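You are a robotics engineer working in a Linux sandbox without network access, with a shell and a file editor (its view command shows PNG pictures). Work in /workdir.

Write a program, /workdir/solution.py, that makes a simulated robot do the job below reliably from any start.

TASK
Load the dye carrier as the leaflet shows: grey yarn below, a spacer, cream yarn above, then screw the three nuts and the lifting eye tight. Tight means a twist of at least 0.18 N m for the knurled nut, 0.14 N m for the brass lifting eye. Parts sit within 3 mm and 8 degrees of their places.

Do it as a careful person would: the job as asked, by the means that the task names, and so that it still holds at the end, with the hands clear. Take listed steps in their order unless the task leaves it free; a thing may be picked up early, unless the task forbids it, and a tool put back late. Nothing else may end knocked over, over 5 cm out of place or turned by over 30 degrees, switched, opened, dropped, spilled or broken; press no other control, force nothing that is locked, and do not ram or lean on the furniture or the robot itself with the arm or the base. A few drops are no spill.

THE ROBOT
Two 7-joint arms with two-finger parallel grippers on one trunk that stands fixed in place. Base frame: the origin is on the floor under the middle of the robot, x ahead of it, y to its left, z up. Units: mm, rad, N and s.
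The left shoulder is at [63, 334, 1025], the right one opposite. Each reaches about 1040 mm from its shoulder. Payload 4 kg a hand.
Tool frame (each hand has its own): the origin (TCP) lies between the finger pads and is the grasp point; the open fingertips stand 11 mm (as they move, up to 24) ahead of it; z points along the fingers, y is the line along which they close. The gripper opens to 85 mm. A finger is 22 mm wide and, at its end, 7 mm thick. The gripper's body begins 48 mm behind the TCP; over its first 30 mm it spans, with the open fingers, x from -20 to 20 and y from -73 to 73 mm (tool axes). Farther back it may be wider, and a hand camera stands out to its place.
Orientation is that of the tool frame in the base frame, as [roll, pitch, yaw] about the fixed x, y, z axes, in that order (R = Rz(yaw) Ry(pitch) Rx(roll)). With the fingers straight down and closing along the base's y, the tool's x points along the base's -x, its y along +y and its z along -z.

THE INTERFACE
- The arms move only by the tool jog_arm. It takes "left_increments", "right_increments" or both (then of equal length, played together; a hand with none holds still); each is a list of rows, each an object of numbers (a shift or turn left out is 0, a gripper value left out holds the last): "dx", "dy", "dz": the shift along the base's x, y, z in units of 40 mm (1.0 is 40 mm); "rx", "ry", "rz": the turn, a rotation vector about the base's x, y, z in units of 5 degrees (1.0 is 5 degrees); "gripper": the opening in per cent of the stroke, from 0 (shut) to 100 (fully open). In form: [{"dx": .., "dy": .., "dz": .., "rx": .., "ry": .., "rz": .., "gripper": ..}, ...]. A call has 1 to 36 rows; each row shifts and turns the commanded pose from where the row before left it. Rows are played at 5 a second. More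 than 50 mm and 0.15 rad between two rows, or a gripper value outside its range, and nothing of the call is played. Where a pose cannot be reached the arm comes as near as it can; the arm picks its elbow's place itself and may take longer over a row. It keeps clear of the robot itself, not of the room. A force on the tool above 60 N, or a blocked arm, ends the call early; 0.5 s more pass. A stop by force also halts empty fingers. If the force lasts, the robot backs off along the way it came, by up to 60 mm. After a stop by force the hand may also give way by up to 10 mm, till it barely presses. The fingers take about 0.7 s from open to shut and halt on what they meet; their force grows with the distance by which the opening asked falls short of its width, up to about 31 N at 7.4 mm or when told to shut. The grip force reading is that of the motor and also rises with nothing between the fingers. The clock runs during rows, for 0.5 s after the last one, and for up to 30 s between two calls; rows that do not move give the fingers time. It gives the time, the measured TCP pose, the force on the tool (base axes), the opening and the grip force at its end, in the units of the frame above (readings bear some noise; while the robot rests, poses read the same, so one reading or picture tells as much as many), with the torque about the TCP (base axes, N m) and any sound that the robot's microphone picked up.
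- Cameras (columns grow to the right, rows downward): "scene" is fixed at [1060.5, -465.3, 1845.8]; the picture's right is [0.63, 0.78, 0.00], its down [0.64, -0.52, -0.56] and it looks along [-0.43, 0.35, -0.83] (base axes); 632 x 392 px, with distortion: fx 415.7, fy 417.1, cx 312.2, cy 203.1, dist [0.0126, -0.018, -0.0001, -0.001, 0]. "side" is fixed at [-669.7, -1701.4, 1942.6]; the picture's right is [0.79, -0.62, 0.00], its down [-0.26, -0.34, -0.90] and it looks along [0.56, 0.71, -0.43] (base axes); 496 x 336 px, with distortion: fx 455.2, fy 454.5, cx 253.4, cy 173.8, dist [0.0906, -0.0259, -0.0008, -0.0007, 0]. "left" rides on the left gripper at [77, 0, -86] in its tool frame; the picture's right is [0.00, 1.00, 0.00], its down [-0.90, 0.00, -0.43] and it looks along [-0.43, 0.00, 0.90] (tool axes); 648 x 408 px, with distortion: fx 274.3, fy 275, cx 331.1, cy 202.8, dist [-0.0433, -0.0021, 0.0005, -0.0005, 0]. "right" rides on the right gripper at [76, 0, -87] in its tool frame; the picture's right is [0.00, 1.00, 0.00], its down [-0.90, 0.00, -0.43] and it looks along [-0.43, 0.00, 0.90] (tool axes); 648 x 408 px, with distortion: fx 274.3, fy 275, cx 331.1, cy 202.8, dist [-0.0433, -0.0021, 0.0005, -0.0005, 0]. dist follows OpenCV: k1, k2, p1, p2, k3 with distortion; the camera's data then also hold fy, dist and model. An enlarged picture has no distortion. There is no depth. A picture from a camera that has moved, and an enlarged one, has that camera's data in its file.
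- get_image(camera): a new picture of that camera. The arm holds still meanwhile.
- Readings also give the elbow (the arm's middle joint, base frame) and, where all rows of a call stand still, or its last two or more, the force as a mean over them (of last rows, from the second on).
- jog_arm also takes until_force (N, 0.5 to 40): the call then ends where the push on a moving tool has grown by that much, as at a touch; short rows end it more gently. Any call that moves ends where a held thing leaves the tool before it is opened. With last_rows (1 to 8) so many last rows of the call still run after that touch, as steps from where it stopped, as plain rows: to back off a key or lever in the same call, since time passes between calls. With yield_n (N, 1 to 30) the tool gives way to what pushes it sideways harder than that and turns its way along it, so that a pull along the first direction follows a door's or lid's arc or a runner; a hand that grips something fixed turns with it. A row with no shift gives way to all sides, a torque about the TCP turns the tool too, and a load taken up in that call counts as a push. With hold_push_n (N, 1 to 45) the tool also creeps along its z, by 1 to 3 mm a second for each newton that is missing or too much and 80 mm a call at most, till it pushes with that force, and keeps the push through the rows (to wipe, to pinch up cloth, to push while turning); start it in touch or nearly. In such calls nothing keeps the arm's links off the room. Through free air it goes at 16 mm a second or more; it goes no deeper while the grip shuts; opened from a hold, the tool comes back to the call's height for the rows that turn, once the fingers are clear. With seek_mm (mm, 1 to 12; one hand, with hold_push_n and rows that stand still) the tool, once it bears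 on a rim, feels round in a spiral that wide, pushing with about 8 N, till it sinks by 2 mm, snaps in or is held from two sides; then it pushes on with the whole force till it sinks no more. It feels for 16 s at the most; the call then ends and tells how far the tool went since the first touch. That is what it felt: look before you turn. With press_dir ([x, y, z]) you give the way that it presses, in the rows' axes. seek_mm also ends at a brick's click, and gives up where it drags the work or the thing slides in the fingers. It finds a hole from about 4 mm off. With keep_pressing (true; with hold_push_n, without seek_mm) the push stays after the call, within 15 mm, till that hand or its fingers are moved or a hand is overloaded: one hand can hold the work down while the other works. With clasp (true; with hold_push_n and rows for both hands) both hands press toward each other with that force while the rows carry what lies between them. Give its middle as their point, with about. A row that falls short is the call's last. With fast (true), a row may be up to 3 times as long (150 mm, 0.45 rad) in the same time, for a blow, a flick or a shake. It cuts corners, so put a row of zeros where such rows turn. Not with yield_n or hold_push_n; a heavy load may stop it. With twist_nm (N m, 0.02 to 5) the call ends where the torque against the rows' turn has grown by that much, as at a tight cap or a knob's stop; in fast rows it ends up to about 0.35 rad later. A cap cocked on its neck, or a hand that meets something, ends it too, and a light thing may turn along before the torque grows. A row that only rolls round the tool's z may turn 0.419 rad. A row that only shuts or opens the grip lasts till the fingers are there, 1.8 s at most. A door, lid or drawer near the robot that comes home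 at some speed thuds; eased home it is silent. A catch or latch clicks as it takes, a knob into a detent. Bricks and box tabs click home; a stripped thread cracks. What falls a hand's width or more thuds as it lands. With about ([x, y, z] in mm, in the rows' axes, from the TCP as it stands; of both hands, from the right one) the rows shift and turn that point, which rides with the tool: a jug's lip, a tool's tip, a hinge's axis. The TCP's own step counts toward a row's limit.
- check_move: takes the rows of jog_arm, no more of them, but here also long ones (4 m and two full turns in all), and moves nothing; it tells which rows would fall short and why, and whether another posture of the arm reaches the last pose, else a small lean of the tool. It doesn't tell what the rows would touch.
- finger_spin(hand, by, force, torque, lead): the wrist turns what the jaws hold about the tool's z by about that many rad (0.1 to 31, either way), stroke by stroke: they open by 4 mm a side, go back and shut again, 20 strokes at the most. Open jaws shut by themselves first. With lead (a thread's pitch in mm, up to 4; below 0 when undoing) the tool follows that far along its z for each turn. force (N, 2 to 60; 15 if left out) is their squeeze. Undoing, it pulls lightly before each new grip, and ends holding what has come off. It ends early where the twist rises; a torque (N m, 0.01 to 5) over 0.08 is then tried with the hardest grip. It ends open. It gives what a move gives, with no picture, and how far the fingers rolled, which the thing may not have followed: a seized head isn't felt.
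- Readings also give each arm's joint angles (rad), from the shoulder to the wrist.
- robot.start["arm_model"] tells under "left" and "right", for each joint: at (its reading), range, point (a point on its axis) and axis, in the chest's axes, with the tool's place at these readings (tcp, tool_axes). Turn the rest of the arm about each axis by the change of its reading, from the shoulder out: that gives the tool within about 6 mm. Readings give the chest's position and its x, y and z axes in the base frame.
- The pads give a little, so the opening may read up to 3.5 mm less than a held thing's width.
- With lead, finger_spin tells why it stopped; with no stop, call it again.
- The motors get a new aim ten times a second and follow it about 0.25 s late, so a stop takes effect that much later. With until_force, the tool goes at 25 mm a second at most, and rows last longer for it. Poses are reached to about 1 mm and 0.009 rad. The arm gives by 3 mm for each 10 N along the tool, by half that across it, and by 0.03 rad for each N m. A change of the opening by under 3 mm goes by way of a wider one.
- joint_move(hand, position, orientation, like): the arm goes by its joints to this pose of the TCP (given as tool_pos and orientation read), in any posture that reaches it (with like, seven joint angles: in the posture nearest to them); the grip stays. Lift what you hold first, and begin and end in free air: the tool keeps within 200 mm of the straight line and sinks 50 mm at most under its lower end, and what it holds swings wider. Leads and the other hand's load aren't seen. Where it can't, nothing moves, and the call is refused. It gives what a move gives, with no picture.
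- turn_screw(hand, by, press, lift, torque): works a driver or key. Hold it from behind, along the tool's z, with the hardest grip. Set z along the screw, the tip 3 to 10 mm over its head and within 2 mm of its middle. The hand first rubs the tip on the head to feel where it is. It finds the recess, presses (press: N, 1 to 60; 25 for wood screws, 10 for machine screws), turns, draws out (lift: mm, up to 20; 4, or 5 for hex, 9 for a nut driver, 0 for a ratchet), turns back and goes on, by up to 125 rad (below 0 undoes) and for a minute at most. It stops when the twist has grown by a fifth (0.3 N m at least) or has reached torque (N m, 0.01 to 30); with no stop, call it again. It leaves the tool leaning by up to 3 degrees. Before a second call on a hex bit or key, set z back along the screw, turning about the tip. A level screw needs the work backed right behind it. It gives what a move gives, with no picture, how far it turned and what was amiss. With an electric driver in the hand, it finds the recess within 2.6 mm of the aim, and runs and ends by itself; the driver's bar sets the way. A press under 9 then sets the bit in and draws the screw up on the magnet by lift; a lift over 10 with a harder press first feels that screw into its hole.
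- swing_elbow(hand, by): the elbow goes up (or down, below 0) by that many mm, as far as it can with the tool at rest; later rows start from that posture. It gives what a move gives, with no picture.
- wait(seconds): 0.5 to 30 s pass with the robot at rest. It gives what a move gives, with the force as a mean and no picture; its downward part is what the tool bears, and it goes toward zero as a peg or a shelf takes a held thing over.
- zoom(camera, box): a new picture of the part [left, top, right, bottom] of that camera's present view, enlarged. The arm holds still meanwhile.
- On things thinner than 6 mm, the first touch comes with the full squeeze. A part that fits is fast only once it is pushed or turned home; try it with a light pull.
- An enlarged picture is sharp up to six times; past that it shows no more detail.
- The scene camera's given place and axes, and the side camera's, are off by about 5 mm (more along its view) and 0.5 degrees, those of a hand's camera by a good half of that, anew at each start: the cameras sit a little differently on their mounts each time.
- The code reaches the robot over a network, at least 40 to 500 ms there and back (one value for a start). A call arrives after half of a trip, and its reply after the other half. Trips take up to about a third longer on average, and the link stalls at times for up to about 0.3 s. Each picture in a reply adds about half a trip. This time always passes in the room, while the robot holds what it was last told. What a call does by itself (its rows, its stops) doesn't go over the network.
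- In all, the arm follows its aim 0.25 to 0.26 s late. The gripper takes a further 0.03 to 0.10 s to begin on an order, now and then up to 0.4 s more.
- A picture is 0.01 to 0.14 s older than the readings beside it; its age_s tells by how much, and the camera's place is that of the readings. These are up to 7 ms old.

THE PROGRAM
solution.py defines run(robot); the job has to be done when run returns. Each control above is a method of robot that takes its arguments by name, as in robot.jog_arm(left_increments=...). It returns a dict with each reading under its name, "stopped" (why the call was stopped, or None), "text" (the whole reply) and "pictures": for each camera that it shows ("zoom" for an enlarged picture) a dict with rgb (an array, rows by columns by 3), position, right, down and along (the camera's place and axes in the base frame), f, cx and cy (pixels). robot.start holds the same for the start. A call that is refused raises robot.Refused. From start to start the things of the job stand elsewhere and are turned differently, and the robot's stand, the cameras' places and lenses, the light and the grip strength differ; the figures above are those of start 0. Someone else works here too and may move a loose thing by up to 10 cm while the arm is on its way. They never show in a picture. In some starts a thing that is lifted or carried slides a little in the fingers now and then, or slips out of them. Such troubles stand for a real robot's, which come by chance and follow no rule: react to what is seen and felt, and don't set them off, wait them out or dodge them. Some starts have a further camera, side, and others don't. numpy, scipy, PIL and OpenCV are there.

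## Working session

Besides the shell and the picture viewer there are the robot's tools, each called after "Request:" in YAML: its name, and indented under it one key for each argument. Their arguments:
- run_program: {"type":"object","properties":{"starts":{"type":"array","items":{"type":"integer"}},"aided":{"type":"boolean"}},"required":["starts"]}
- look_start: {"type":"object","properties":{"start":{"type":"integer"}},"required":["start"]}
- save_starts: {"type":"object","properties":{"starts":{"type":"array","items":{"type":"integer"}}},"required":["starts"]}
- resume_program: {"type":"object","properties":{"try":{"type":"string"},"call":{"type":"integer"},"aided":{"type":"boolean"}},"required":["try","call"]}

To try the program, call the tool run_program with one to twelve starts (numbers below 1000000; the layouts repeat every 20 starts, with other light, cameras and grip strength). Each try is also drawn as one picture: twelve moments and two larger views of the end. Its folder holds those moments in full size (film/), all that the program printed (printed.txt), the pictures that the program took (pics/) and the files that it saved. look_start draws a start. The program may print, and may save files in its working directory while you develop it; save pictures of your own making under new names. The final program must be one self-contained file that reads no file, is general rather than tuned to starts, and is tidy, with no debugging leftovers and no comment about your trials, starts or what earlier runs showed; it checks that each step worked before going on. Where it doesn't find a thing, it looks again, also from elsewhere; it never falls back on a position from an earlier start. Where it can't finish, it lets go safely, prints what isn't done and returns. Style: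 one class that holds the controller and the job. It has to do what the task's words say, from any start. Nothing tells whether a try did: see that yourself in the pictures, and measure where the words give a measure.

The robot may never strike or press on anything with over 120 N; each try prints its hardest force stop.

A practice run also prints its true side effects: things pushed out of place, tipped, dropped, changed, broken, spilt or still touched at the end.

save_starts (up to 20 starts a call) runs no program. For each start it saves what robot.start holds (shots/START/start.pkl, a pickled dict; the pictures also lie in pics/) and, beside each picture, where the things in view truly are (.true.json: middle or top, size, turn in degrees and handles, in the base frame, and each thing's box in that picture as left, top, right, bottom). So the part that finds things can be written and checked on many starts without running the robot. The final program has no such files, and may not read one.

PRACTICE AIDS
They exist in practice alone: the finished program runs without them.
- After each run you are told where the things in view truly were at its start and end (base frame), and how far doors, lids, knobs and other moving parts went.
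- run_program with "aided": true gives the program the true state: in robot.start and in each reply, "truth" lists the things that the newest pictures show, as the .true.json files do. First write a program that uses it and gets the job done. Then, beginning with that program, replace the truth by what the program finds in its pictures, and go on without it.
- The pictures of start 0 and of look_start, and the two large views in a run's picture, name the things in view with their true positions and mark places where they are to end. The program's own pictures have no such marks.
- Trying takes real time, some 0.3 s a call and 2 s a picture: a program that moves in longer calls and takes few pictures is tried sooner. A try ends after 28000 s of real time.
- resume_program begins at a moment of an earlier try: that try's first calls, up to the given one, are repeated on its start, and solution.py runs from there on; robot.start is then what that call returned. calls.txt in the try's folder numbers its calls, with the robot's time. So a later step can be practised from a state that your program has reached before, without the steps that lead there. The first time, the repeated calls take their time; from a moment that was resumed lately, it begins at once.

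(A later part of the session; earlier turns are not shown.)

```bash
cd /workdir; cat src/b_arms.py src/c_plan.py
```

```text
    # ---------------------------------------------------------------- arms

    def reading(self, hand, name):
        return np.array(self.state[f'{hand}_{name}'], float)

    def measured(self, hand):
        turn = Rotation.from_euler('xyz', self.reading(hand, 'orientation'))
        return self.reading(hand, 'tool_pos'), turn.as_matrix()

    def opening(self, hand):
        return float(self.reading(hand, 'gripper_width'))

    def rows(self, hand, steps, limit):
        """Turns poses, openings and pauses (None) into rows; also gives the aim after each."""
        place, frame = self.aim[hand]
        rows, aims = [], []
        for step in steps:
            if step is None or np.ndim(step) == 0:
                rows.append({'dx': 0.0} if step is None else {'gripper': float(np.clip(step / 0.85, 0, 100))})
                aims.append((place, frame))
                continue
            turn = Rotation.from_matrix(axes(step) @ frame.T).as_rotvec()
            count = int(max(np.linalg.norm(step[:3] - place) / 48, np.linalg.norm(turn) / limit)) + 1
            for left in range(count, 0, -1):
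                shift = np.round((step[:3] - place) / left, 1)
                place, frame = place + shift, Rotation.from_rotvec(turn / count).as_matrix() @ frame
                values = [*(shift / 40), *(np.degrees(turn) / count / 5)]
                rows.append(dict(zip(('dx', 'dy', 'dz', 'rx', 'ry', 'rz'), map(float, values))))
                aims.append((place, frame))
        return rows, aims

    def play(self, hand, steps, **options):
        """Plays the steps. Returns None, or why they ended early."""
        rows, aims = self.rows(hand, steps, 0.44 if options.get('fast') else 0.148)
        poses = np.array([self.pose[hand]] + [step for step in steps if np.ndim(step) == 1])
        for first in range(0, len(rows), 36):
            self.state = self.robot.jog_arm(**{f'{hand}_increments': rows[first:first + 36]}, **options)
            place, frame = self.measured(hand)
            why = self.state['stopped'] or ('out of reach' if 'out of reach' in self.state['text'] else None)
            if why:
                off = np.linalg.norm(poses[:, :3] - place, axis=1) + 100 * np.linalg.norm(axes(poses) - frame, axis=(1, 2))
                self.aim[hand] = place, frame
                self.pose[hand] = np.r_[place, poses[off.argmin(), 3:]]
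                return why
            self.aim[hand] = aims[first:first + 36][-1]
        self.pose[hand] = poses[-1]
        self.track_aim(hand)
        return None

    def track_aim(self, hand):
        """Draws the remembered aim toward the one that the pose and force readings imply."""
        (place, frame), (aim, aim_frame) = self.measured(hand), self.aim[hand]
        unloaded = place - frame @ (GIVE * (self.reading(hand, 'ft_force') @ frame))
        turn = Rotation.from_matrix(frame @ aim_frame.T).as_rotvec() - 0.03 * self.reading(hand, 'torque')
        self.aim[hand] = aim + 0.25 * (unloaded - aim), Rotation.from_rotvec(0.25 * turn).as_matrix() @ aim_frame

    def move(self, hand, *poses, **options):
        """Goes in straight lines through the poses."""
        steps, last = [], self.pose[hand]
        for pose in poses:
            steps += [None] * bool(steps) + list(between(last, pose))
            last = pose
        return self.play(hand, steps, **options)

    def grip(self, hand, opening):
        self.play(hand, [opening, None])
        return self.opening(hand)

    def rest_pose(self, hand):
        return np.array([340, HANDS[hand] * 390, self.table + 370, 0, 10, 0], float)

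    def reset_posture(self, hand):
        """Lifts the hand and brings it to rest with the elbow up and the wrist in mid-range."""
        place, frame = self.aim[hand] = self.measured(hand)
        rest = self.rest_pose(hand)
        shift = np.r_[min(0, 420 - place[0]), 0, max(0, rest[2] - place[2])]
        count = int(np.linalg.norm(shift) / 40) + 1
        row = {'dx': shift[0] / count / 40, 'dz': shift[2] / count / 40}
        self.robot.jog_arm(**{f'{hand}_increments': [row] * count})
        orientation = Rotation.from_matrix(axes(rest)).as_euler('xyz').tolist()
        self.state = self.robot.joint_move(hand=hand, position=rest[:3].tolist(), orientation=orientation, like=POSTURE)
        self.aim[hand], self.pose[hand] = self.measured(hand), rest

    def take_turn(self, hand):
        """Sends the other hand to rest so that this one has the table to itself."""
        for other in HANDS:
            if other != hand and np.abs(self.pose[other] - self.rest_pose(other)).max() > 5:
                self.travel(other, self.rest_pose(other))

    def travel(self, hand, goal):
        """Goes to the goal by a free route. Returns False if a held part was lost on the way."""
        for _ in range(3):
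            why = self.move(hand, *self.route(hand, goal))
            if self.held[hand] and not self.holds(hand):
                return False
            if not why:
                return True
            if 'out of reach' in why:
                self.reset_posture(hand)
        raise RuntimeError(f'the {hand} arm could not get to where it was needed')

    def holds(self, hand):
        return self.opening(hand) > 6 and self.reading(hand, 'grip_force') > 8

    # ---------------------------------------------------------------- room to move

    def rod(self, index):
        """The foot of a spindle, or of the post, at the level of the table."""
        centre = np.r_[self.carrier[:2], self.table]
        return centre if index == POST else centre + SPINDLE_CIRCLE * heading(self.carrier[2] + 120.0 * index)

    def tip(self, index):
        return self.rod(index) + UP * (POST_TIP if index == POST else SPINDLE_TIP)

    @staticmethod
    def drum(foot, radius, height):
        """Small spheres (x, y, z, radius) that outline an upright cylinder."""
        ring = heading(np.linspace(0, 360, int(radius * 0.6) + 2)[1:])
        rims = [foot + ring * (radius - 1) + UP * z for z in np.arange(height - 1, 0, -24)]
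        points = np.vstack(rims + [foot + ring[::2] * radius / 2 + UP * (height - 1)])
        return np.c_[points, np.full(len(points), 1.5)]

    def obstacles(self, without=None):
        """All that stands on the table, as spheres; without is a part or a rod's top part to leave out."""
        groups = [self.easel, self.clutter]
        groups += [self.drum(part.foot, part.radius, part.height) for part in self.parts if part is not without]
        if self.carrier is not None:
            groups.append(self.drum(self.rod(POST), PLATE_RADIUS, PLATE_TOP))
            for index, stack in enumerate(self.loaded):
                tip = self.tip(index)
                groups.append(np.array([[*(tip - UP * z), 4 if z < 14 else 6] for z in range(3, 125, 8)]))
                for kind in stack[:-1] if without == index else stack:
                    size = KINDS[kind]
                    groups.append(self.drum(self.rod(index) + UP * size.seat, size.radius, size.height))
        return np.vstack(groups)

    def clearance(self, hand, poses, opening, spheres):
        """For each pose, about how far the hand, wrist and forearm stay from the spheres."""
        poses = np.atleast_2d(poses)
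        frames = axes(poses)
        wrists = poses[:, :3] - WRIST_TO_TCP * frames[:, :, 2]
        low, high = np.minimum(poses[:, :3], wrists).min(0) - 130, np.maximum(poses[:, :3], wrists).max(0) + 130
        tall = spheres[spheres[:, 2] > wrists[:, 2].min() - 110]
        spheres = spheres[((spheres[:, :3] > low) & (spheres[:, :3] < high)).all(1)]
        x, y, z = np.moveaxis((spheres[None, :, :3] - poses[:, None, :3]) @ frames, 2, 0)
        y, half, behind = np.abs(y), opening / 2, fingertip(opening) - z

        def solid(*faces):
            return np.max(faces, axis=0)

        outer = np.interp(behind, [7, 9, 28, 45, 60, 90], [half + 8, half + 14, half + 15, half + 32, half + 33, 73])
        fingers = solid(np.abs(x) - np.interp(behind, [28, 38], [11, 20]), 0.8 * (y - outer), -behind,
                        np.minimum(half - y, z + 48), -z - 110)
        body = solid(np.hypot(x, y) - np.interp(z, [-150, -120], [49, 43]), z + 80, -z - WRIST_TO_TCP - 50)
        fittings = solid(x - 100, -x - 53, y - 22, z + 80, -z - 140)
        module = solid(x - 82, -x, y - 50, z + 130, -z - 200)
        gaps = (np.min([fingers, body, fittings, module], axis=0) - spheres[:, 3]).min(1, initial=99.0)
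        inward = unit(self.shoulder[hand] - wrists)[:, None]
        offsets = tall[None, :, :3] - wrists[:, None]
        along = np.clip((offsets * inward).sum(2, keepdims=True), 0, FOREARM)
        forearm = np.linalg.norm(offsets - along * inward, axis=2) - 48 - tall[:, 3]
        return np.minimum(gaps, forearm.min(1, initial=99.0))

    def slack(self, hand, poses):
        """For each pose, the reach to spare; negative where the arm or wrist cannot take it."""
        poses = np.atleast_2d(poses)
        along = axes(poses)[:, :, 2]
        span = poses[:, :3] - WRIST_TO_TCP * along - self.shoulder[hand]
        length = np.linalg.norm(span, axis=1)
        cosine = (length ** 2 + FOREARM ** 2 - UPPER_ARM ** 2) / (2 * length * FOREARM)
        rise = (np.arcsin(span[:, 2] / length) - np.arccos(np.clip(cosine, -1, 1)))[:, None]
        forearm = heading(bearing(span)) * np.cos(rise) + UP * np.sin(rise)
        bend = np.degrees(np.arccos(np.clip((forearm * along).sum(1), -1, 1)))
        bend *= np.sign(np.sin(rise[:, 0]) - along[:, 2])
        twist = np.abs(poses[:, 3] + poses[:, 5] - bearing(span))
        return np.min([REACH - length, length - 290, 5 * (112 - bend), 5 * (bend - 15), 3 * (150 - twist)], axis=0)

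    def margins(self, hand, poses, spheres):
        """Clearance of the hand and of what it holds, at each pose of a route."""
        gaps = self.clearance(hand, poses, self.opening(hand), spheres)
        lowest = poses[:, 2] - 28
        part = self.held[hand]
        if part:
            feet = poses[:, :3] + axes(poses) @ part.offset
            offsets = spheres[None, :, :3] - feet[:, None]
            apart = np.maximum(np.linalg.norm(offsets[..., :2], axis=2) - part.radius, -offsets[..., 2])
            gaps, lowest = np.minimum(gaps, (apart - spheres[:, 3]).min(1)), np.minimum(lowest, feet[:, 2])
        return np.minimum(gaps, lowest - self.table - 45)

    def route(self, hand, goal):
        """The corner poses of a short route that stays in reach and keeps clear of things."""
        spheres, ends = self.obstacles(), np.array([self.pose[hand], goal])
        end_gaps, least_slack = self.margins(hand, ends, spheres), min(0, self.slack(hand, ends).min() - 3)

        def free(first, second):
            poses = between(first, second, 10, 5)
            away = np.linalg.norm(poses[:, None] - ends, axis=2)
            needed = np.minimum(wanted, (end_gaps - 2 + 0.05 * away).min(1))
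            return self.slack(hand, poses).min() >= least_slack and all(
                (self.margins(hand, poses[k::4], spheres) >= needed[k::4]).all() for k in range(min(4, len(poses))))

        def length(poses):
            return np.linalg.norm(np.diff(poses, axis=0) * [1, 1, 1, 4, 4, 4], axis=1).sum()

        wanted = 18
        if free(*ends):
            return [goal]
        trees, found = ([[ends[0]]], [[goal]]), []
        spread = np.array([70, 70, 60, 25, 0 if self.held[hand] else 8, 0])
        for count in range(4000):
            wanted = 18 if count < 1200 or found else 8
            grown, other = trees[count % 2], trees[1 - count % 2]
            branch = grown[int(len(grown) * self.random.uniform() ** 2)]
            corner = branch[-1] + (self.random.normal(size=6) + [0, 0, 0.8, 0, 0, 0]) * spread * self.random.uniform(0.2, 1.3)
            if corner[0] > ends[:, 0].min() - 90 and free(branch[-1], corner):
                grown.append(branch + [corner])
                partner = other[self.random.integers(len(other))]
                if free(corner, partner[-1]):
                    poses = (grown[-1] + partner[::-1])[::-1 if count % 2 else 1]
                    for k in range(len(poses) - 2, 0, -1):
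                        if free(poses[k - 1], poses[k + 1]):
                            del poses[k]
                    found.append(poses)
            if len(found) >= 10 or (found and count > 500):
                return min(found, key=length)[1:]
        raise RuntimeError(f'no free route for the {hand} arm')

    # ---------------------------------------------------------------- choice of grips

    @staticmethod
    def grip_offset(kind, tilt):
        """Where an upright part's foot lies in the tool frame when it is gripped at this tilt."""
        size, sine = KINDS[kind], np.sin(np.radians(tilt))
        shift = -12 * sine if size.grip < 10 else 0.0
        height = size.grip + (11 - abs(shift)) * abs(sine) * (size.grip < 10)
        return np.array([shift, 0, fingertip(size.width)]) - height * axes([0, 0, 0, 0, tilt, 0])[2]

    @staticmethod
    def pose_for(point, offset, yaw, tilt, roll=0.0):
        """The pose that brings a point of the tool frame to a point of the base frame."""
        pose = np.array([0, 0, 0, yaw, tilt, roll], float)
        pose[:3] = point - axes(pose) @ offset
        return pose

    def yaws(self, hand, point, step=10):
        ahead = bearing(point - self.shoulder[hand])
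        return ahead + np.arange(-140, 141, step), ahead

    @staticmethod
    def strain(slack, gap, turn):
        """The cost of working near the limit of reach, near other things and with a turned wrist."""
        return 0.4 * max(0, 20 - slack) + 2.5 * max(0, 10 - gap) + 0.04 * abs(turn)

    def pick_plan(self, hand, part, tilt):
        """The best way to take the part at this tilt: (cost, pose at the grip), or None."""
        offset, spheres = self.grip_offset(part.kind, tilt), self.obstacles(without=part)
        yaws, ahead = self.yaws(hand, part.foot)
        plans = []
        for yaw in yaws:
            askew = abs(wrap(yaw - part.yaw, 180)) if part.kind == 'eye' else 0
            pose = self.pose_for(part.foot, offset, yaw, tilt)
            poses = np.array([raised(pose, z) for z in (0, 20, 40, HOVER)])
            slack = self.slack(hand, poses).min()
            if slack > 0 and askew < 25:
                gap = self.clearance(hand, poses, KINDS[part.kind].width + 16, spheres).min()
                if gap > 2:
                    plans.append((self.strain(slack, gap, yaw - ahead) + 0.3 * askew, pose))
        return min(plans, key=lambda plan: plan[0], default=None)

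    def place_plan(self, hand, kind, index, offset, tilt):
        """The best way to put a held part on a rod: (cost, yaw, height of its foot on release), or None."""
        size, spheres, rod = KINDS[kind], self.obstacles(), self.rod(index)
        top = self.tip(index)[2] - self.table + 14
        heights = np.r_[np.arange(size.rest, min(size.rest + 64, top - 20), 4.0), top - 14, top]
        heights = heights if heights[0] == size.rest else np.r_[size.rest, heights]
        yaws, ahead = self.yaws(hand, rod)
        plans = []
        for yaw in yaws:
            poses = np.array([raised(self.pose_for(rod, offset, yaw, tilt), z) for z in heights])
            slack = self.slack(hand, poses[[0, -1]]).min()
            if slack > 0:
                gaps = self.clearance(hand, poses, size.width + 10, spheres)
                gaps = np.minimum.accumulate(gaps[::-1])[::-1]
                for height, gap in zip(heights[:1 if kind in TWIST else -2], gaps):
                    if gap > 3:
                        drop = height - size.rest
                        plans.append((self.strain(slack, gap + 3, yaw - ahead) + 0.3 * drop + 0.006 * drop ** 2, yaw, height))
        return min(plans, default=None)

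    def choose(self, kind, rods):
        """Shares the parts of a kind out among the rods and returns the easiest of those moves."""
        parts = [part for part in self.parts if part.kind == kind]
        best = {}
        for hand, tilt in itertools.product(HANDS, (0, 8, 15, 22, 29, 36, -10, -20)):
            picks = [self.pick_plan(hand, part, tilt) for part in parts]
            for index in rods if any(picks) else ():
                place = self.place_plan(hand, kind, index, self.grip_offset(kind, tilt), tilt)
                for number, pick in enumerate(picks):
                    if pick and place:
                        cost = pick[0] + place[0] + 0.25 * abs(tilt) + 0.02 * self.distance(hand, parts[number].foot)
                        if cost < best.get((number, index), Record(cost=np.inf)).cost:
                            best[number, index] = Record(cost=cost, hand=hand, part=parts[number], rod=index, pose=pick[1])
        count = min(len(parts), len(rods))
        shares = [[best.get(pair) for pair in zip(numbers, indices)]
                  for numbers in itertools.permutations(range(len(parts)), count)
                  for indices in itertools.combinations(rods, count)]
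        share = min(shares, key=lambda moves: sum(move.cost if move else 1000 for move in moves))
        return min(filter(None, share), key=lambda move: move.cost, default=None)

    def distance(self, hand, point):
        return np.linalg.norm((point - self.shoulder[hand])[:2])

    def stroke_offset(self, kind, tilt):
        """Like grip_offset, for screwing: the eye is then held by its ring."""
        if kind == 'eye':
            return np.array([0, 0, fingertip(26) - 7]) - 33 * axes([0, 0, 0, 0, tilt, 0])[2]
        return self.grip_offset(kind, tilt)

    def stroke_plan(self, kind, index, near):
        """Hand, tilt and the range of yaw for screwing a part down; the hand named near is preferred."""
        size, spheres = KINDS[kind], self.obstacles(without=index)
        foot = self.rod(index) + UP * size.seat
        least, most = (110, 110) if kind == 'eye' else (40, 180)
        plans = []
        for hand, tilt in itertools.product(HANDS, (0, 8, 15, 22, 29, 36)):
            yaws, _ = self.yaws(hand, foot, 5)
            poses = np.array([self.pose_for(foot, self.stroke_offset(kind, tilt), yaw, tilt) for yaw in yaws])
            free = (self.slack(hand, raised(poses, 25)) > 0) & (self.clearance(hand, poses, 44, spheres) > 4)
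            for first in np.flatnonzero(free):
                length = np.argmin(np.r_[free[first:], False])
                span = min(5 * (length - 1), most)
                if span >= least:
                    high = yaws[first] + 2.5 * (length - 1) + span / 2
                    cost = 3000 / span + tilt * 0.5 + 15 * bool(tilt) - 0.01 * length + 6 * (hand != near)
                    plans.append(Record(cost=cost, hand=hand, tilt=tilt, high=high, low=high - span))
        return min(plans, key=lambda plan: plan.cost, default=None)

    def viewpoint(self, hand, point, distance, tilt, roll=0.0, yaw=None):
        """A free pose near the one asked for, with the point in front of the fingers."""
        yaw = bearing(point - self.shoulder[hand]) if yaw is None else yaw
        changes = sorted(itertools.product(range(-60, 61, 15), range(0, 50, 5), (0, 30, 60, 120)),
                         key=lambda change: abs(change[0]) / 3 + change[1] + change[2] / 4)
        poses = np.array([self.pose_for(point, np.array([10, 0, distance + back]), yaw + turn, min(60, tilt + lean), roll)
                          for turn, lean, back in changes])
        spheres = self.obstacles()
        for pose in poses[self.slack(hand, poses) > 5]:
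            if self.margins(hand, pose[None], spheres)[0] > 20:
                return pose
        return None

    @staticmethod
    def easel_spheres(centre, yaw):
        """The leaflet's stand: a board that leans back over a flat base, with ribs behind it."""
        across, back = heading(yaw + 90.0), heading(yaw + 0.0)
        points = []
        for side in np.linspace(-210, 210, 22):
            points += [(side, -96 + 153 * share, 265 * share) for share in np.linspace(0, 1, 17)]
            points += [(side, depth, -3) for depth in np.linspace(-96, 96, 10) if abs(side) > 200 or depth > 90]
            points += [(side, 96 - 70 * share, 210 * share) for share in np.linspace(0, 1, 9) if 100 < abs(side) < 145]
        points = np.array(points) @ np.array([across, back, UP]) + centre
        return np.c_[points, np.full(len(points), 7.0)]
```

```bash
cd /workdir; cat src/d_fit.py
```

```text
    # ---------------------------------------------------------------- pictures

    def view_of(self, hand, picture):
        """A picture as brightness, warmth and greenness, with its camera and where the fingers cover it."""
        red, green, blue = np.moveaxis(np.log(picture['rgb'].astype(np.float32) + 6), 2, 0)
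        view = Record(hand=hand, image=np.dstack([(red + green + blue) / 3, red - blue, green - (red + blue) / 2]),
                      place=np.array(picture['position'], float), f=picture['f'], middle=[picture['cx'], picture['cy']],
                      frame=np.array([picture[name] for name in ('right', 'down', 'along')], float).T,
                      bend=picture.get('dist', [0, 0])[:2], free=np.ones(red.shape, np.uint8))
        (place, frame), half, tip = self.measured(hand), self.opening(hand) / 2, fingertip(self.opening(hand))
        pad = grid((-12, 12), (half - 1, half + 10), (tip + 2, tip - 38))
        outer = grid((-13, 13), (half + 2, half + 34), (tip - 40, tip - 60))
        inner = np.vstack([grid((-20, 20), (half + 2, half + 16), (tip - 28,)), grid((-20, 20), (4, 50), (-62,))])
        for corners, side in itertools.product((pad, outer, inner, grid((-20, 20), (0, 40), (-46, -62))), (1, -1)):
            pixels = self.project(view, place + corners * [1, side, 1] @ frame.T)
            cv2.fillConvexPoly(view.free, cv2.convexHull(pixels.astype(np.int32)), 0)
        return view

    def lens_of(self, hand):
        """A hand's whole view, in its tool frame."""
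        (place, frame), view = self.measured(hand), self.view_of(hand, self.state['pictures'][hand])
        view.place, view.frame = (view.place - place) @ frame, frame.T @ view.frame
        return view

    def look(self, hand, point=None, radius=0):
        """A new view from a hand's camera, enlarged round the point if one is given."""
        if point is None:
            return self.view_of(hand, self.robot.get_image(camera=hand)['pictures'][hand])
        (place, frame), whole = self.measured(hand), copy(self.lens[hand])
        whole.place, whole.frame = place + frame @ whole.place, frame @ whole.frame
        corners = self.project(whole, point + radius * grid((-1, 1), (-1, 1)) @ whole.frame.T)
        size = np.array(whole.free.shape[::-1])
        low = np.clip(corners.min(0), 0, size - 40)
        box = [int(side) for side in (*low, *np.clip(corners.max(0), low + 40, size))]
        return self.view_of(hand, self.robot.zoom(camera=hand, box=box)['pictures']['zoom'])

    def camera(self, view):
        """The camera's place and axes, corrected for the way it sits on its mount."""
        mount = self.mount[view.hand]
        return view.place + view.frame @ mount[:3], view.frame @ rotation(mount[3:])

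    def project(self, view, points):
        place, frame = self.camera(view)
        local = (points - place) @ frame
        flat = local[..., :2] / np.maximum(local[..., 2:], 1)
        if view.bend[0]:
            square = np.minimum((flat ** 2).sum(-1, keepdims=True), 3)
            flat *= 1 + view.bend[0] * square + view.bend[1] * square ** 2
        return (flat * view.f + view.middle).astype(np.float32)

    def sample(self, view, image, points):
        """The image's values at a two-dimensional array of points."""
        return cv2.remap(image, self.project(view, points), None, cv2.INTER_LINEAR, borderMode=cv2.BORDER_REPLICATE)

    def in_view(self, view, points):
        return cv2.remap(view.free, self.project(view, points), None, cv2.INTER_NEAREST) > 0

    def contour(self, view, body, others=()):
        """What the view should show of a body's outline: points, normals and the colours inside them."""
        camera = self.camera(view)[0]
        lines = [outline(item, camera) for item in body]
        points, normals = (np.vstack(part) for part in zip(*lines))
        colours = np.repeat([COLOURS[item.kind] for item in body], [len(line[0]) for line in lines], axis=0)
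        seen = self.in_view(view, points[None])[0]
        for item in [*body, *others]:
            seen &= ~hidden(points, camera, item)
        return points[seen], normals[seen], colours[seen]

    def edges(self, view, points, normals, colours, band):
        """How strong an edge with the wanted colour on its inner side runs through each point."""
        scale = view.f / np.linalg.norm(points[0].mean(0) - view.place)
        band = max(band, 1.3 / scale, 0.8)
        image = cv2.GaussianBlur(view.image, (0, 0), 0.5 * band * scale)
        deep, inner, outer = (self.sample(view, image, points + k * band * normals) for k in (-1.7, -1, 1))
        inside = likeness(deep - self.wood[view.hand], colours[:, 0], colours[:, 1])
        return inside * np.linalg.norm((outer - inner) * CONTRAST, axis=-1)

    def search(self, views, bodies, shifts, band, others=()):
        """Of these bodies, each tried at all the shifts, the one that matches the views best."""
        best = -1, None
        for body in bodies:
            total, count = np.zeros(len(shifts)), 5
            for view in views:
                points, normals, colours = self.contour(view, body, others)
                if len(points):
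                    total += saturated(self.edges(view, points + shifts[:, None], normals, colours, band)).sum(1)
                    count += len(points)
            if total.max() / count > best[0]:
                best = total.max() / count, moved(body, shifts[total.argmax()])
        return best[1]

    def fit(self, views, body, freedom, reaches, others=()):
        """Draws a body onto the edges near it. Returns it with the share of its outline that was found.

        Each row of freedom is a likely change: shift and turn of the body, then of the camera's mount.
        """
        freedom = np.pad(freedom, ((0, 0), (0, 12 - freedom.shape[1])))
        total, share = np.zeros(len(freedom)), 0.0
        for reach in reaches:
            steps, matches = np.linspace(-reach, reach, 15), []
            for view in views:
                points, normals, colours = self.contour(view, body, others)
                if len(points) < 8:
                    continue
                strength = self.edges(view, points + steps[:, None, None] * normals, normals, colours, reach / 4)
                peak = 1 + (strength * np.exp(-(steps[:, None] / reach) ** 2))[1:-1].argmax(0)
                before, top, after = (strength[peak + k, np.arange(len(peak))] for k in (-1, 0, 1))
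                offset = np.clip((after - before) / np.maximum(4 * top - 2 * before - 2 * after, 1e-6), -1, 1)
                camera, frame = self.camera(view)
                slopes = np.c_[normals, np.radians(np.cross(points - body[0].foot, normals)),
                               -normals @ frame, -np.radians(np.cross(points - camera, normals)) @ frame]
                matches.append(np.c_[steps[peak] + offset * reach / 7, saturated(top), slopes @ freedom.T])
            if not matches:
                return body, 0.0
            matches = np.vstack(matches)
            gaps, trust, slopes = matches[:, 0], matches[:, 1], matches[:, 2:]
            weights = trust
            for _ in range(4):
                change = np.linalg.solve(slopes.T * weights @ slopes + np.eye(len(total)), slopes.T * weights @ gaps - total)
                weights = trust / (1 + ((gaps - slopes @ change) * 3 / reach) ** 2)
            total, step, share = total + change, change @ freedom, weights.sum() / (len(weights) + 5)
            body = moved(body, step[:3], step[3:6])
            self.mount[views[0].hand] += step[6:]
        return body, share
```

```bash
cd /workdir; cat src/d_see.py
```

```text
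    # ---------------------------------------------------------------- finding things

    def carrier_body(self):
        """The carrier with all that is on its spindles."""
        body = [thing('plate', self.rod(POST), self.carrier[2]), thing('post', self.rod(POST))]
        for index in range(POST):
            body.append(thing('spindle', self.rod(index)))
            body += [thing(kind, self.rod(index) + UP * KINDS[kind].seat) for kind in self.loaded[index]]
        return body

    def surface(self, point):
        """The point of the table, or of the carrier's plate, that lies under this one."""
        return np.r_[point[:2], self.table + PLATE_TOP * (apart(point, self.carrier) < PLATE_RADIUS)]

    def best_views(self, views, point):
        """Those of the views that show a point best."""
        views = sorted(views, key=lambda view: np.linalg.norm(view.place - point))
        return [view for view in views if self.in_view(view, point[None, None] + 20 * UP).all()][:4] or views[:1]

    def blobs(self, views, kind, radius, height, count):
        """The places on the table that look most like a spot of this colour and size."""
        xs, ys = np.arange(250, 1000, 4.0), np.arange(-800, 700, 4.0)
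        points = grid(xs, ys, [self.table + height]).reshape(len(xs), len(ys), 3)
        total, seen = 0, 0.3
        for view in views:
            inside = self.in_view(view, points)
            total += inside * likeness(self.sample(view, view.image, points) - self.wood[view.hand], *COLOURS[kind])
            seen += inside
        share = (total / seen).astype(np.float32)
        score = cv2.GaussianBlur(share, (0, 0), radius / 7) - cv2.GaussianBlur(share, (0, 0), radius / 3)
        peaks = np.argwhere((score == cv2.dilate(score, np.ones((9, 9)))) & (score > 0.06))
        return [points[i, j] - UP * height for i, j in sorted(peaks, key=lambda peak: -score[tuple(peak)])[:count]]

    def locate(self, views, kind, point, leans, grain, reach):
        """The best match for a part near the point, in any of these leans; its share tells how good that is."""
        others = self.carrier_body() if apart(point, self.carrier) < 220 else ()
        steps, parts = np.arange(-reach, reach + 1, grain), []
        for lean in leans:
            turns = bool(lean % 180 or kind == 'eye')
            yaws = np.arange(0, 360 if lean % 90 else 180, 15.0) if turns else [0.0]
            bodies = [[resting(kind, self.surface(point), yaw, lean)] for yaw in yaws]
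            body = self.search(views, bodies, grid(steps, steps), 0.8 * grain, others)
            reaches = np.array([2, 1.3, 1, 1]) * (grain if len(views) > 1 else 1.3)
            (part,), part.share = self.fit(views, body, np.diag([5, 5, 0, 0, 0, 10 * turns]), reaches, others)
            parts.append(part)
        return max(parts, key=lambda part: part.share)

    def find_carrier(self, views, places, yaws, reach, others=()):
        """Looks for the carrier round these places and takes over what it finds. Returns whether it did."""
        known, steps = self.carrier, np.arange(-reach, reach + 1, 4.0)
        for place in places:
            near, bodies = self.best_views(views, place), []
            plate = self.search(near, [[thing('plate', place)]], grid(steps, steps), 4, others)[0]
            for yaw in yaws:
                self.carrier = np.r_[plate.foot[:2], yaw]
                bodies.append(self.carrier_body())
            body = self.search(near, bodies, np.zeros((1, 3)), 3, others)
            body, share = self.fit(near, body, np.diag([5, 5, 0, 0, 0, 5]), (8, 5, 3), others)
            self.note('find_carrier', share, body[0].foot, yaw_of(body[0]))
            if share > 0.25:
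                self.carrier = np.r_[body[0].foot[:2], yaw_of(body[0])]
                return True
        self.carrier = known
        return False

    def find_easel(self, views):
        steps = np.arange(-120, 121, 15.0)
        bodies = [[thing('easel', place, yaw)] for place in self.blobs(views, 'easel', 150, 60, 2) for yaw in range(-21, 22, 6)]
        if bodies:
            body = self.search(views, bodies, grid(steps, steps), 12)
            (easel,), share = self.fit(views, body, np.diag([20, 20, 0, 0, 0, 5]), (28, 18, 10, 6, 6))
            self.note('easel', share, easel.foot, yaw_of(easel))
            if share > 0.2:
                self.easel = self.easel_spheres(easel)

    def missing(self, kind):
        return (1 if kind == 'eye' else 3) - sum(kind in stack for stack in self.loaded)

    def find_parts(self, views):
        """Lists the loose parts. Where more things look like a part than there are, it keeps the likeliest."""
        self.parts = []
        for kind in filter(self.missing, KINDS):
            size, found = KINDS[kind], []
            places = self.blobs(views, kind, size.radius, 0.55 * size.height, 6)
            for leans in [0], FALLEN[kind]:
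                for rank, place in enumerate(places):
                    sure = [part for part in found + self.parts if part.share > 0.38]
                    if sum(part.kind == kind for part in sure) >= self.missing(kind) and leans[0]:
                        break
                    if all(apart(place, middle_of(part)) > 25 for part in sure):
                        part = self.locate(self.best_views(views, place), kind, place, leans, 3, 12)
                        doubts = sum(apart(place, decoy) < 20 for other, decoy in self.decoys if other == kind)
                        part.share -= 0.01 * rank + 0.12 * doubts + 0.1 * (apart(place, (550, -100)) > 620)
                        found.append(part)
            self.note('found', kind, [(middle_of(p).round().tolist(), round(lean_of(p)), round(p.share, 2)) for p in found if p.share > .2])
            for part in sorted(found, key=lambda part: -part.share):
                free = all(apart(middle_of(part), middle_of(other)) > 25 for other in self.parts)
                if part.share > 0.24 and free and min(apart(middle_of(part), self.rod(index)) for index in range(4)) > 16:
                    if sum(other.kind == kind for other in self.parts) < self.missing(kind):
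                        self.parts.append(part)
                    else:
                        self.decoys.append((kind, middle_of(part)))

    def survey(self, shift=(0, 0)):
        """Looks down on the whole table with both hands, finds the carrier and returns the views."""
        views = []
        for hand, ys in ('left', (300, 30)), ('right', (-400, -100)):
            self.take_turn(hand)
            self.grip(hand, 85)
            self.travel(hand, self.rest_pose(hand))
            for x, y, tilt in (440, ys[0], 24), (600, ys[0], 28), (600, ys[1], 28), (440, ys[1], 24):
                self.move(hand, np.array([x + shift[0], y + shift[1], self.table + 340, 0, tilt, 0]))
                views.append(self.look(hand))
            if hand not in self.wood:
                colours = np.vstack([view.image[:220:4, ::4].reshape(-1, 3) for view in views[-4:]])
                self.wood[hand] = np.median(colours[np.abs(colours[:, 1] - np.percentile(colours[:, 1], 70)) < 0.12], axis=0)
        if self.carrier is None:
            found = self.find_carrier(views, self.blobs(views, 'plate', PLATE_RADIUS, PLATE_TOP, 5), np.arange(-60, 60, 8.0), 24)
        else:
            found = self.find_carrier(views, [self.rod(POST)], self.carrier[2] + np.arange(-40, 41, 8.0), 108)
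        if not len(self.easel):
            self.find_easel(views)
        return views if found else None

    def look_round(self, first=False):
        """Surveys the table, from other places each time, until the carrier is found; then lists the parts."""
        for attempt in range(3):
            views = self.survey(self.random.uniform((-60, -70), (10, 70)) * (attempt > 0 or not first))
            if views:
                if first:
                    self.calibrate()
                return self.find_parts(views)
        raise RuntimeError('the carrier was not found')

    def calibrate(self):
        """Learns how the cameras sit on the hands, and the table's height, by looking at the carrier from all sides."""
        heights = []
        for hand in 'right', 'left':
            self.take_turn(hand)
            views, point = [], self.rod(POST) + UP * 90
            for tilt, roll, distance in (25, -100, 150), (15, 0, 130), (48, 0, 150), (25, 100, 150):
                pose = self.viewpoint(hand, point, distance, tilt, roll)
                if pose is not None:
                    self.travel(hand, pose)
                    views.append(self.look(hand, point, 110))
            freedom = np.diag([20, 20, 20, 0, 0, 10, 3, 3, 3, 0.4, 0.4, 0.4])
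            body, share = self.fit(views, self.carrier_body(), freedom, (12, 8, 5, 3, 2, 1.5, 1.5))
            self.note('calibrate', hand, len(views), share, body[0].foot, yaw_of(body[0]), self.mount[hand])
            if share > 0.35:
                self.carrier = np.r_[body[0].foot[:2], yaw_of(body[0])]
                heights.append(body[0].foot[2])
            else:
                self.mount[hand] = np.zeros(6)
        self.table = np.mean(heights or [self.table])

    def sight(self, hand, part):
        """Looks at a loose part from close by and corrects its place. Returns whether it is there."""
        middle = middle_of(part)
        views = [self.look(hand, middle + 5 * UP, 55)]
        leans = [0] if lean_of(part) < 20 and part.share > 0.38 else [0, *FALLEN[part.kind]]
        seen = self.locate(views, part.kind, middle, leans, 2, 14)
        self.note('sight', part.kind, seen.share, middle_of(seen), middle_of(seen) - middle, lean_of(seen), yaw_of(seen))
        if seen.share < 0.27:
            self.decoys.append((part.kind, middle))
            return False
        part.foot, part.frame = seen.foot, seen.frame
        return True

    def check_carrier(self, hand, others=()):
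        """Corrects the carrier's place from where the hand now is. Returns whether it was seen."""
        for attempt in range(2):
            views = [self.look(hand, self.rod(POST) + UP * 60, 115)]
            body, share = self.fit(views, self.carrier_body(), np.diag([4, 4, 0, 0, 0, 4]), (6, 4, 2.5, 1.5, 1.2), others)
            self.note('carrier', share, body[0].foot[:2], yaw_of(body[0]))
            if share > 0.24:
                self.carrier = np.r_[body[0].foot[:2], self.carrier[2] + wrap(yaw_of(body[0]) - self.carrier[2])]
                return True
            yaws = self.carrier[2] + np.arange(-40, 41, 8.0)
            if attempt or not self.find_carrier([self.look(hand)], [self.rod(POST)], yaws, 108, others):
                return False

    def in_hand(self, hand):
        """The held part as it is believed to be."""
        (place, frame), part, pose = self.measured(hand), self.held[hand], self.pose[hand]
        item = thing(part.kind, place + frame @ part.offset, pose[3], part.tilt - pose[4])
        item.frame = item.frame @ rotation(90 * UP)
        return item

    def check_hold(self, hand):
        """Looks whether the held part has sunk or turned in the fingers, and corrects for that."""
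        part, item, (place, frame) = self.held[hand], self.in_hand(hand), self.measured(hand)
        size, ahead, across = KINDS[part.kind], heading(self.pose[hand][3]), heading(self.pose[hand][3] + 90)
        views = [self.look(hand, item.foot + UP * 0.7 * size.height, size.radius + 16)]
        swing = np.r_[np.cross(UP * (size.grip + 6), across) * np.radians(2), 2 * across]
        freedom = np.array([[0, 0, 2, 0, 0, 0], [*0.15 * ahead, 0, 0, 0], [*0.5 * across, 0, 0, 0], swing])
        body = self.search(views, [[item]], grid([0], [0], np.arange(-13, 1.0)), 1.2)
        (seen,), share = self.fit(views, body, freedom, (4, 3, 2, 1.5, 1))
        sunk, lean = item.foot[2] - seen.foot[2], np.degrees(np.arcsin(seen.frame[:, 2] @ ahead))
        self.note('hold', share, sunk, lean, (seen.foot - item.foot) @ ahead)
        if abs(lean) > 3:
            part.offset, part.tilt = (seen.foot - place) @ frame * [1, 0, 1], self.pose[hand][4] + lean
        elif sunk > 2:
            part.offset = part.offset - sunk * UP @ frame

    def seen_on(self, hand, index, kind):
        """Looks for a part on a rod. Returns it, or None, with the height of its foot over its seat."""
        size, views = KINDS[kind], []
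        self.check_carrier(hand, [thing(kind, self.rod(index) + UP * size.rest)])
        seat = self.rod(index) + UP * size.seat
        others = [item for item in self.carrier_body() if item.kind != kind or np.linalg.norm(item.foot - seat) > 1]
        views = [self.look(hand, seat + UP * 0.8 * size.height, 50)]
        bodies = [[thing(kind, seat, yaw)] for yaw in (np.arange(0, 180, 10.0) if kind == 'eye' else [0.0])]
        body = self.search(views, bodies, grid([0], [0], np.arange(-1, self.tip(index)[2] - seat[2], 1.5)), 1.2, others)
        (part,), share = self.fit(views, body, np.diag([0.5, 0.5, 1, 0, 0, 5 * (kind == 'eye')]), (3, 2, 1.5, 1.2), others)
        part.rise = part.foot[2] - seat[2]
        self.note('seen_on', kind, index, share, part.foot - seat, yaw_of(part))
        return part if share > 0.2 else None
```

```bash
cd /workdir; cat src/e_job.py; cat src/d_stub.py
```

```text
    # ---------------------------------------------------------------- the job

    def pick(self, move):
        """Looks at the part from close by, grips it and lifts it. Returns whether it is in the hand."""
        hand, part, pose = move.hand, move.part, move.pose
        size, tilt = KINDS[part.kind], pose[4]
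        self.take_turn(hand)
        self.grip(hand, size.width + 22)
        for _ in range(3):
            self.travel(hand, raised(pose, HOVER))
            before = part.foot.copy()
            if not self.sight(hand, part):
                return False
            pose = self.pose_for(part.foot, self.grip_offset(part.kind, tilt), *pose[3:5])
            askew = abs(wrap(pose[3] - part.yaw, 180)) if part.kind == 'eye' else 0
            if np.linalg.norm(part.foot - before) < 6 and askew < 30:
                break
            plan = self.pick_plan(hand, part, tilt)
            if not plan:
                return False
            pose = plan[1]
        self.grip(hand, size.width + 16)
        self.move(hand, raised(pose, HOVER - 15))
        self.move(hand, pose, until_force=5)
        if self.pose[hand][2] < pose[2] + 4:
            if abs(self.grip(hand, 0) - size.width) < 4.5 and self.holds(hand):
                place, frame = self.measured(hand)
                part.offset = (part.foot - place) @ frame * [1, 0, 1]
                part.tilt = tilt
                self.parts = [other for other in self.parts if other is not part]
                self.held[hand] = part
                self.move(hand, raised(pose, HOVER))
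                return self.holds(hand)
            self.grip(hand, size.width + 16)
        self.move(hand, raised(pose, HOVER))
        return False

    def foot_height(self, hand):
        place, frame = self.measured(hand)
        return (place + frame @ self.held[hand].offset)[2] - self.table

    def line_up(self, hand, index):
        """Brings the held part over a rod's tip. Returns (yaw, release height), or None."""
        part = self.held[hand]
        for _ in range(4):
            plan = self.place_plan(hand, part.kind, index, part.offset, part.tilt)
            if not plan:
                return None
            tip, offset, tilt = self.tip(index), part.offset, part.tilt
            if not self.travel(hand, self.pose_for(tip + UP * 14, offset, plan[1], tilt)):
                return None
            self.check_carrier(hand)
            if not self.check_hold(hand):
                return None
            if np.linalg.norm(self.tip(index) - tip) + np.linalg.norm(part.offset - offset) < 4 and abs(part.tilt - tilt) < 3:
                return plan[1:]
        return None

    def lower(self, hand, index, yaw, release):
        """Slides the held part down its rod, feeling round where it catches. Returns whether it got there."""
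        part, tip = self.held[hand], self.tip(index)[2] - self.table
        threaded = part.kind in TWIST
        centre = self.rod(index)
        pattern = iter(np.vstack([1.8 * heading(np.arange(0, 360, 90.0)), 3.4 * heading(np.arange(45, 405, 60.0))]))
        shift = np.zeros(3)

        def at(height):
            return self.pose_for(centre + shift + UP * height, part.offset, yaw, part.tilt)

        self.move(hand, at(tip + 5))
        while self.holds(hand):
            self.move(hand, at(release - (4 if threaded else 0)), until_force=4)
            height, push = self.foot_height(hand), self.reading(hand, 'ft_force') * [1, 1, 0]
            self.note('lower', part.kind, round(height, 1), release, shift.round(1), self.reading(hand, 'ft_force'))
            if height < release + (2 if threaded else 4):
                return self.holds(hand)
            step = next(pattern, None)
            if step is None:
                break
            shift = shift + 0.25 * push if np.linalg.norm(push) > 2.5 else step
            self.move(hand, raised(self.pose[hand], 2.5), at(height + 2.5))
        self.move(hand, raised(self.pose[hand], tip + 14 - self.foot_height(hand)))
        return False

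    def withdraw(self, hand, index, opening):
        """Opens the fingers and goes straight up until they are over the rod's tip and all on it."""
        self.grip(hand, opening)
        self.held[hand] = None
        top = max([self.tip(index)[2] - self.table] + [KINDS[kind].rest + KINDS[kind].height for kind in self.loaded[index]])
        pose = self.pose[hand]
        self.move(hand, raised(pose, self.table + top + 30 - pose[2]))

    def put_on(self, hand, index):
        """Puts the held part on a rod. Returns whether it was then seen in its place."""
        part = self.held[hand]
        for _ in range(2):
            plan = self.line_up(hand, index)
            if plan and self.lower(hand, index, *plan):
                self.loaded[index].append(part.kind)
                self.withdraw(hand, index, KINDS[part.kind].width + 10)
                if self.seated(hand, index, KINDS[part.kind].rest):
                    return True
                self.loaded[index].pop()
                return False
            if not self.holds(hand):
                break
        return False

    def turn(self, plan, kind, foot, yaw, step, before=(), after=(), **options):
        """Turns the hand about a rod's axis to the yaw, ending with the gripped part's foot at foot."""
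        hand, offset = plan.hand, self.stroke_offset(kind, plan.tilt)
        start = self.pose[hand]
        count = int(abs(yaw - start[3]) / step) + 1
        feet = np.linspace(start[:3] + axes(start) @ offset, foot, count + 1)[1:]
        poses = [self.pose_for(point, offset, angle, plan.tilt)
                 for point, angle in zip(feet, np.linspace(start[3], yaw, count + 1)[1:])]
        why = self.play(hand, [*before, *poses, *after], **options)
        if self.holds(hand):
            place, frame = self.measured(hand)
            across = unit(frame[:, 1] * [1, 1, 0])
            plan.axis += 0.5 * across * ((place + frame @ offset - plan.axis) @ across)
            self.pose[hand][3] += wrap(bearing(-frame[:, 1]) - 90 - self.pose[hand][3]) if why else 0
        self.note('turn', round(self.pose[hand][3]), plan.axis.round(1), self.reading(hand, 'ft_force'),
                  self.reading(hand, 'torque'), self.opening(hand), self.reading(hand, 'grip_force'), (why or '')[20:70])
        return why

    def screw(self, index, near):
        """Runs the part on top of a rod down its thread and tightens it. Returns whether it is tight."""
        kind = self.loaded[index][-1]
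        size, plan = KINDS[kind], self.stroke_plan(kind, index, near)
        if not plan:
            return False
        hand, offset, plan.axis = plan.hand, self.stroke_offset(kind, plan.tilt), self.rod(index)
        self.note('screw', plan)
        low, yaw, squeeze = plan.low, plan.high, size.width - 6.0
        if kind == 'eye':
            low, squeeze = plan.high - 90, 0
            yaw = plan.high - (plan.high - self.ring_yaw) % 90
        self.take_turn(hand)
        self.grip(hand, 44)
        pose = self.pose_for(plan.axis + UP * size.rest, offset, yaw, plan.tilt)
        self.travel(hand, raised(pose, 25))
        self.move(hand, pose, until_force=5)
        quick = {'step': 22, 'fast': True}
        turned, tight = 0.0, False
        while turned < 9 * 360 and not tight:
            height = max(size.seat, size.rest - PITCH * turned / 360)
            self.turn(plan, kind, plan.axis + UP * height, yaw, before=[44], after=[None, squeeze], **quick)
            if not self.holds(hand) and self.opening(hand) < squeeze + 1.5:
                break
            if kind == 'nut':
                squeeze += np.clip((self.reading(hand, 'grip_force') - 19) / 8, -2, 2)
            pace = quick if plan.tilt == 0 and turned + yaw - low < 4.5 * 360 else {'step': 8}
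            sink = PITCH * (yaw - low) / 360 + 0.3
            why = self.turn(plan, kind, plan.axis + UP * (height - sink), low, twist_nm=0.15, **pace)
            turned += yaw - self.pose[hand][3]
            yaw = plan.high
            if why and 'torque' in why:
                tight = self.tighten(plan, kind, height - sink)
                yaw = plan.high - (plan.high - self.pose[hand][3]) % 90 if kind == 'eye' else yaw
        self.note('screwed', turned, tight)
        self.grip(hand, 44)
        self.move(hand, raised(self.pose[hand], 25))
        return tight and self.seated(hand, index, size.seat)

    def tighten(self, plan, kind, height):
        """Turns on slowly with the hardest grip. Returns whether the wanted twist was felt."""
        hand = plan.hand
        if kind == 'nut':
            self.turn(plan, kind, plan.axis + UP * height, plan.high, step=22, fast=True, before=[44], after=[None, 0])
        why = self.turn(plan, kind, plan.axis + UP * height, self.pose[hand][3] - 17.5, step=0.5, twist_nm=TWIST[kind])
        return bool(why and 'torque' in why) or self.twist(plan) > 0.8 * TWIST[kind]

    def twist(self, plan):
        """The torque that the hand now puts on the screw, as a mean of several readings."""
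        total = 0.0
        for _ in range(6):
            self.state = self.robot.wait(seconds=0.5)
            lever = self.measured(plan.hand)[0] - plan.axis
            total += self.reading(plan.hand, 'torque')[2] + np.cross(lever, self.reading(plan.hand, 'ft_force'))[2] / 1000
        return total / 6

    def load(self, kind):
        """Puts a part of this kind on each rod that is to have one, and screws it down if it has a thread."""
        rods, failures = [POST] if kind == 'eye' else [0, 1, 2], 0
        while rods:
            move = self.choose(kind, rods)
            self.note('move', kind, move and (move.hand, move.rod, move.pose.round(), move.part.foot))
            if move and self.pick(move) and self.put_on(move.hand, move.rod):
                rods.remove(move.rod)
                if kind in TWIST and any(self.screw(move.rod, move.hand) for _ in range(2)):
                    self.tight.add(move.rod)
                continue
            failures += 1
            if failures > 5:
                raise RuntimeError(f'a {KINDS[kind].name} could not be put in its place')
            self.recover(kind)

    def recover(self, kind):
        """Empties the hands and looks over the table anew."""
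        for hand in HANDS:
            if self.held[hand] and self.holds(hand):
                raise RuntimeError('put down')
            self.held[hand] = None
        self.survey()

    def run(self):
        try:
            for hand in HANDS:
                self.reset_posture(hand)
            self.survey()
            self.calibrate()
            for kind in KINDS:
                self.load(kind)
        except (RuntimeError, self.robot.Refused) as error:
            print('Stopped:', error)
        for hand in HANDS:
            self.travel(hand, self.rest_pose(hand))
        print('tight', self.tight)


def run(robot):
    CarrierLoader(robot).run()
    # ---------------------------------------------------------------- seeing (aided)
    KN={'grey':'grey','cream':'cream','orange':'spacer','knurled':'nut','brass':'eye'}
    def note(self,*a):
        with open('log.txt','a') as f: print(self.state['time_s'],*a,file=f)
    def shoot(self,hand,tag,point=None,radius=None,**extra):
        import json
        if point is None: r=self.robot.get_image(camera=hand)
        else:
            p,R=self.measured(hand); c=p+R@[77,0,-86.]; A=R@np.array([[0,1,0],[-.9028,0,-.43],[-.43,0,.9028]]).T
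            q=A.T@(point-c); x=q[:2]/q[2]; x=x*(1-.0433*(x@x)); u=274.3*x[0]+331;v=275*x[1]+203; k=max(radius*274/q[2],30)
            r=self.robot.zoom(camera=hand,box=[int(np.clip(u-k,0,620)),int(np.clip(v-k,0,380)),int(np.clip(u+k,28,648)),int(np.clip(v+k,28,408))])
        T=[t for t in r.get('truth',[]) if 'size' in t]
        p,R=self.measured(hand)
        with open('pics.jsonl','a') as f:
            print(json.dumps(dict(hand=hand,tag=tag,p=p.tolist(),R=R.tolist(),pose=self.pose[hand].tolist(),opening=self.opening(hand),truth=T,loaded=self.loaded,t=self.state['time_s'],**extra)),file=f)
        return T
    def kindof(self,t): return self.KN.get(t['name'].split()[0]) if t['name'].split()[-1] in('package','spacer','nut','eye') else None
    def note_carrier(self,T):
        for t in T:
            if t['name']=='dye carrier':
                c=np.array([*t['centre'][:2],t['yaw']+90.])
                if self.carrier is not None and np.abs(c-self.carrier).max()>.5: self.note('CARRIER',c)
                self.carrier=c
    def survey(self):
        T={}
        for hand,ys in(('left',(300,30)),('right',(-100,-400))):
            self.take_turn(hand); self.grip(hand,85)
            self.travel(hand,self.rest_pose(hand))
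            for x,t,y in((440,24,ys[0]),(600,28,ys[0]),(600,28,ys[1]),(440,24,ys[1])):
                self.move(hand,np.array([x,y,1190,0,t,0.]))
                for q in self.shoot(hand,'survey'): T[q['name']+str(q['centre'])]=q
        T=list(T.values()); self.note_carrier(T); self.parts=[]
        for t in T:
            k=self.kindof(t)
            if t['name']=='leaflet': self.easel=self.easel_spheres(np.array([*t['centre'][:2],850.]),t['yaw']+90)
            if k and t['foot_top_z'][0]<853 and t['tilt']<10:
                self.parts.append(Record(kind=k,foot=np.array([*t['centre'][:2],850.]),yaw=t['yaw'],radius=KINDS[k].radius,height=KINDS[k].height))
            elif k and (t['tilt']>10 or np.hypot(*(t['centre'][:2]-self.carrier[:2]))>60): self.note('TIPPED',t)
        self.note('survey',len(self.parts))
    def calibrate(self):
        point=self.rod(POST)+UP*90
        for hand in('right','left'):
            self.take_turn(hand)
            for tilt,roll,d in((25,-100,150),(15,0,130),(48,0,150),(25,100,150)):
                pose=self.viewpoint(hand,point,d,tilt,roll); self.note('view',hand,None if pose is None else pose.round())
                if pose is not None: self.travel(hand,pose); self.shoot(hand,'calib',point,110)
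    def sight(self,hand,part):
        T=[t for t in self.shoot(hand,'sight',part.foot+UP*part.height*.6,45,kind=part.kind,foot=part.foot.tolist()) if self.kindof(t)==part.kind and t['tilt']<10]
        T=[t for t in T if np.hypot(*(t['centre'][:2]-part.foot[:2]))<15]
        if not T: self.note('NOT SEEN'); self.shoot(hand,'missing'); return False
        part.foot=np.array([*T[0]['centre'][:2],850.]); part.yaw=T[0]['yaw']; return True
    def check_carrier(self,hand):
        self.note_carrier(self.shoot(hand,'carrier',self.rod(POST)+UP*60,115))
    def check_hold(self,hand):
        part=self.held[hand]; p,R=self.measured(hand); mid=p+R@part.offset+UP*part.height/2
        T=[t for t in self.shoot(hand,'hold',mid+UP*part.height*.2,part.radius+14,kind=part.kind,offset=part.offset.tolist(),tilt=float(part.tilt)) if self.kindof(t)==part.kind]
        T=[t for t in T if np.linalg.norm(t['centre']-mid)<30]
        if not T: self.note('HOLD not in truth'); return self.holds(hand)
        d=(T[0]['centre']-mid)@R; self.note('hold',d.round(1),T[0]['tilt'])
        if np.linalg.norm(d)>1.5: part.offset=part.offset+d*[1,0,1]; self.note('SLID')
        self.ring_yaw=T[0]['yaw']
        return self.holds(hand)
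    def seated(self,hand,index,height):
        kind=self.loaded[index][-1]; size=KINDS[kind]; mid=self.rod(index)+UP*(height+size.height/2)
        self.grip(hand,70)
        T=self.shoot(hand,'seated',mid+UP*size.height*.3,50,kind=kind,rod=index,height=height); self.note_carrier(T)
        T=[t for t in T if self.kindof(t)==kind and np.linalg.norm(t['centre']-mid)<30]
        self.note('seated',[((t['centre']-mid).round(1),t['tilt']) for t in T])
        if T: self.ring_yaw=T[0]['yaw']
        self.check_carrier(hand)
        return True
```

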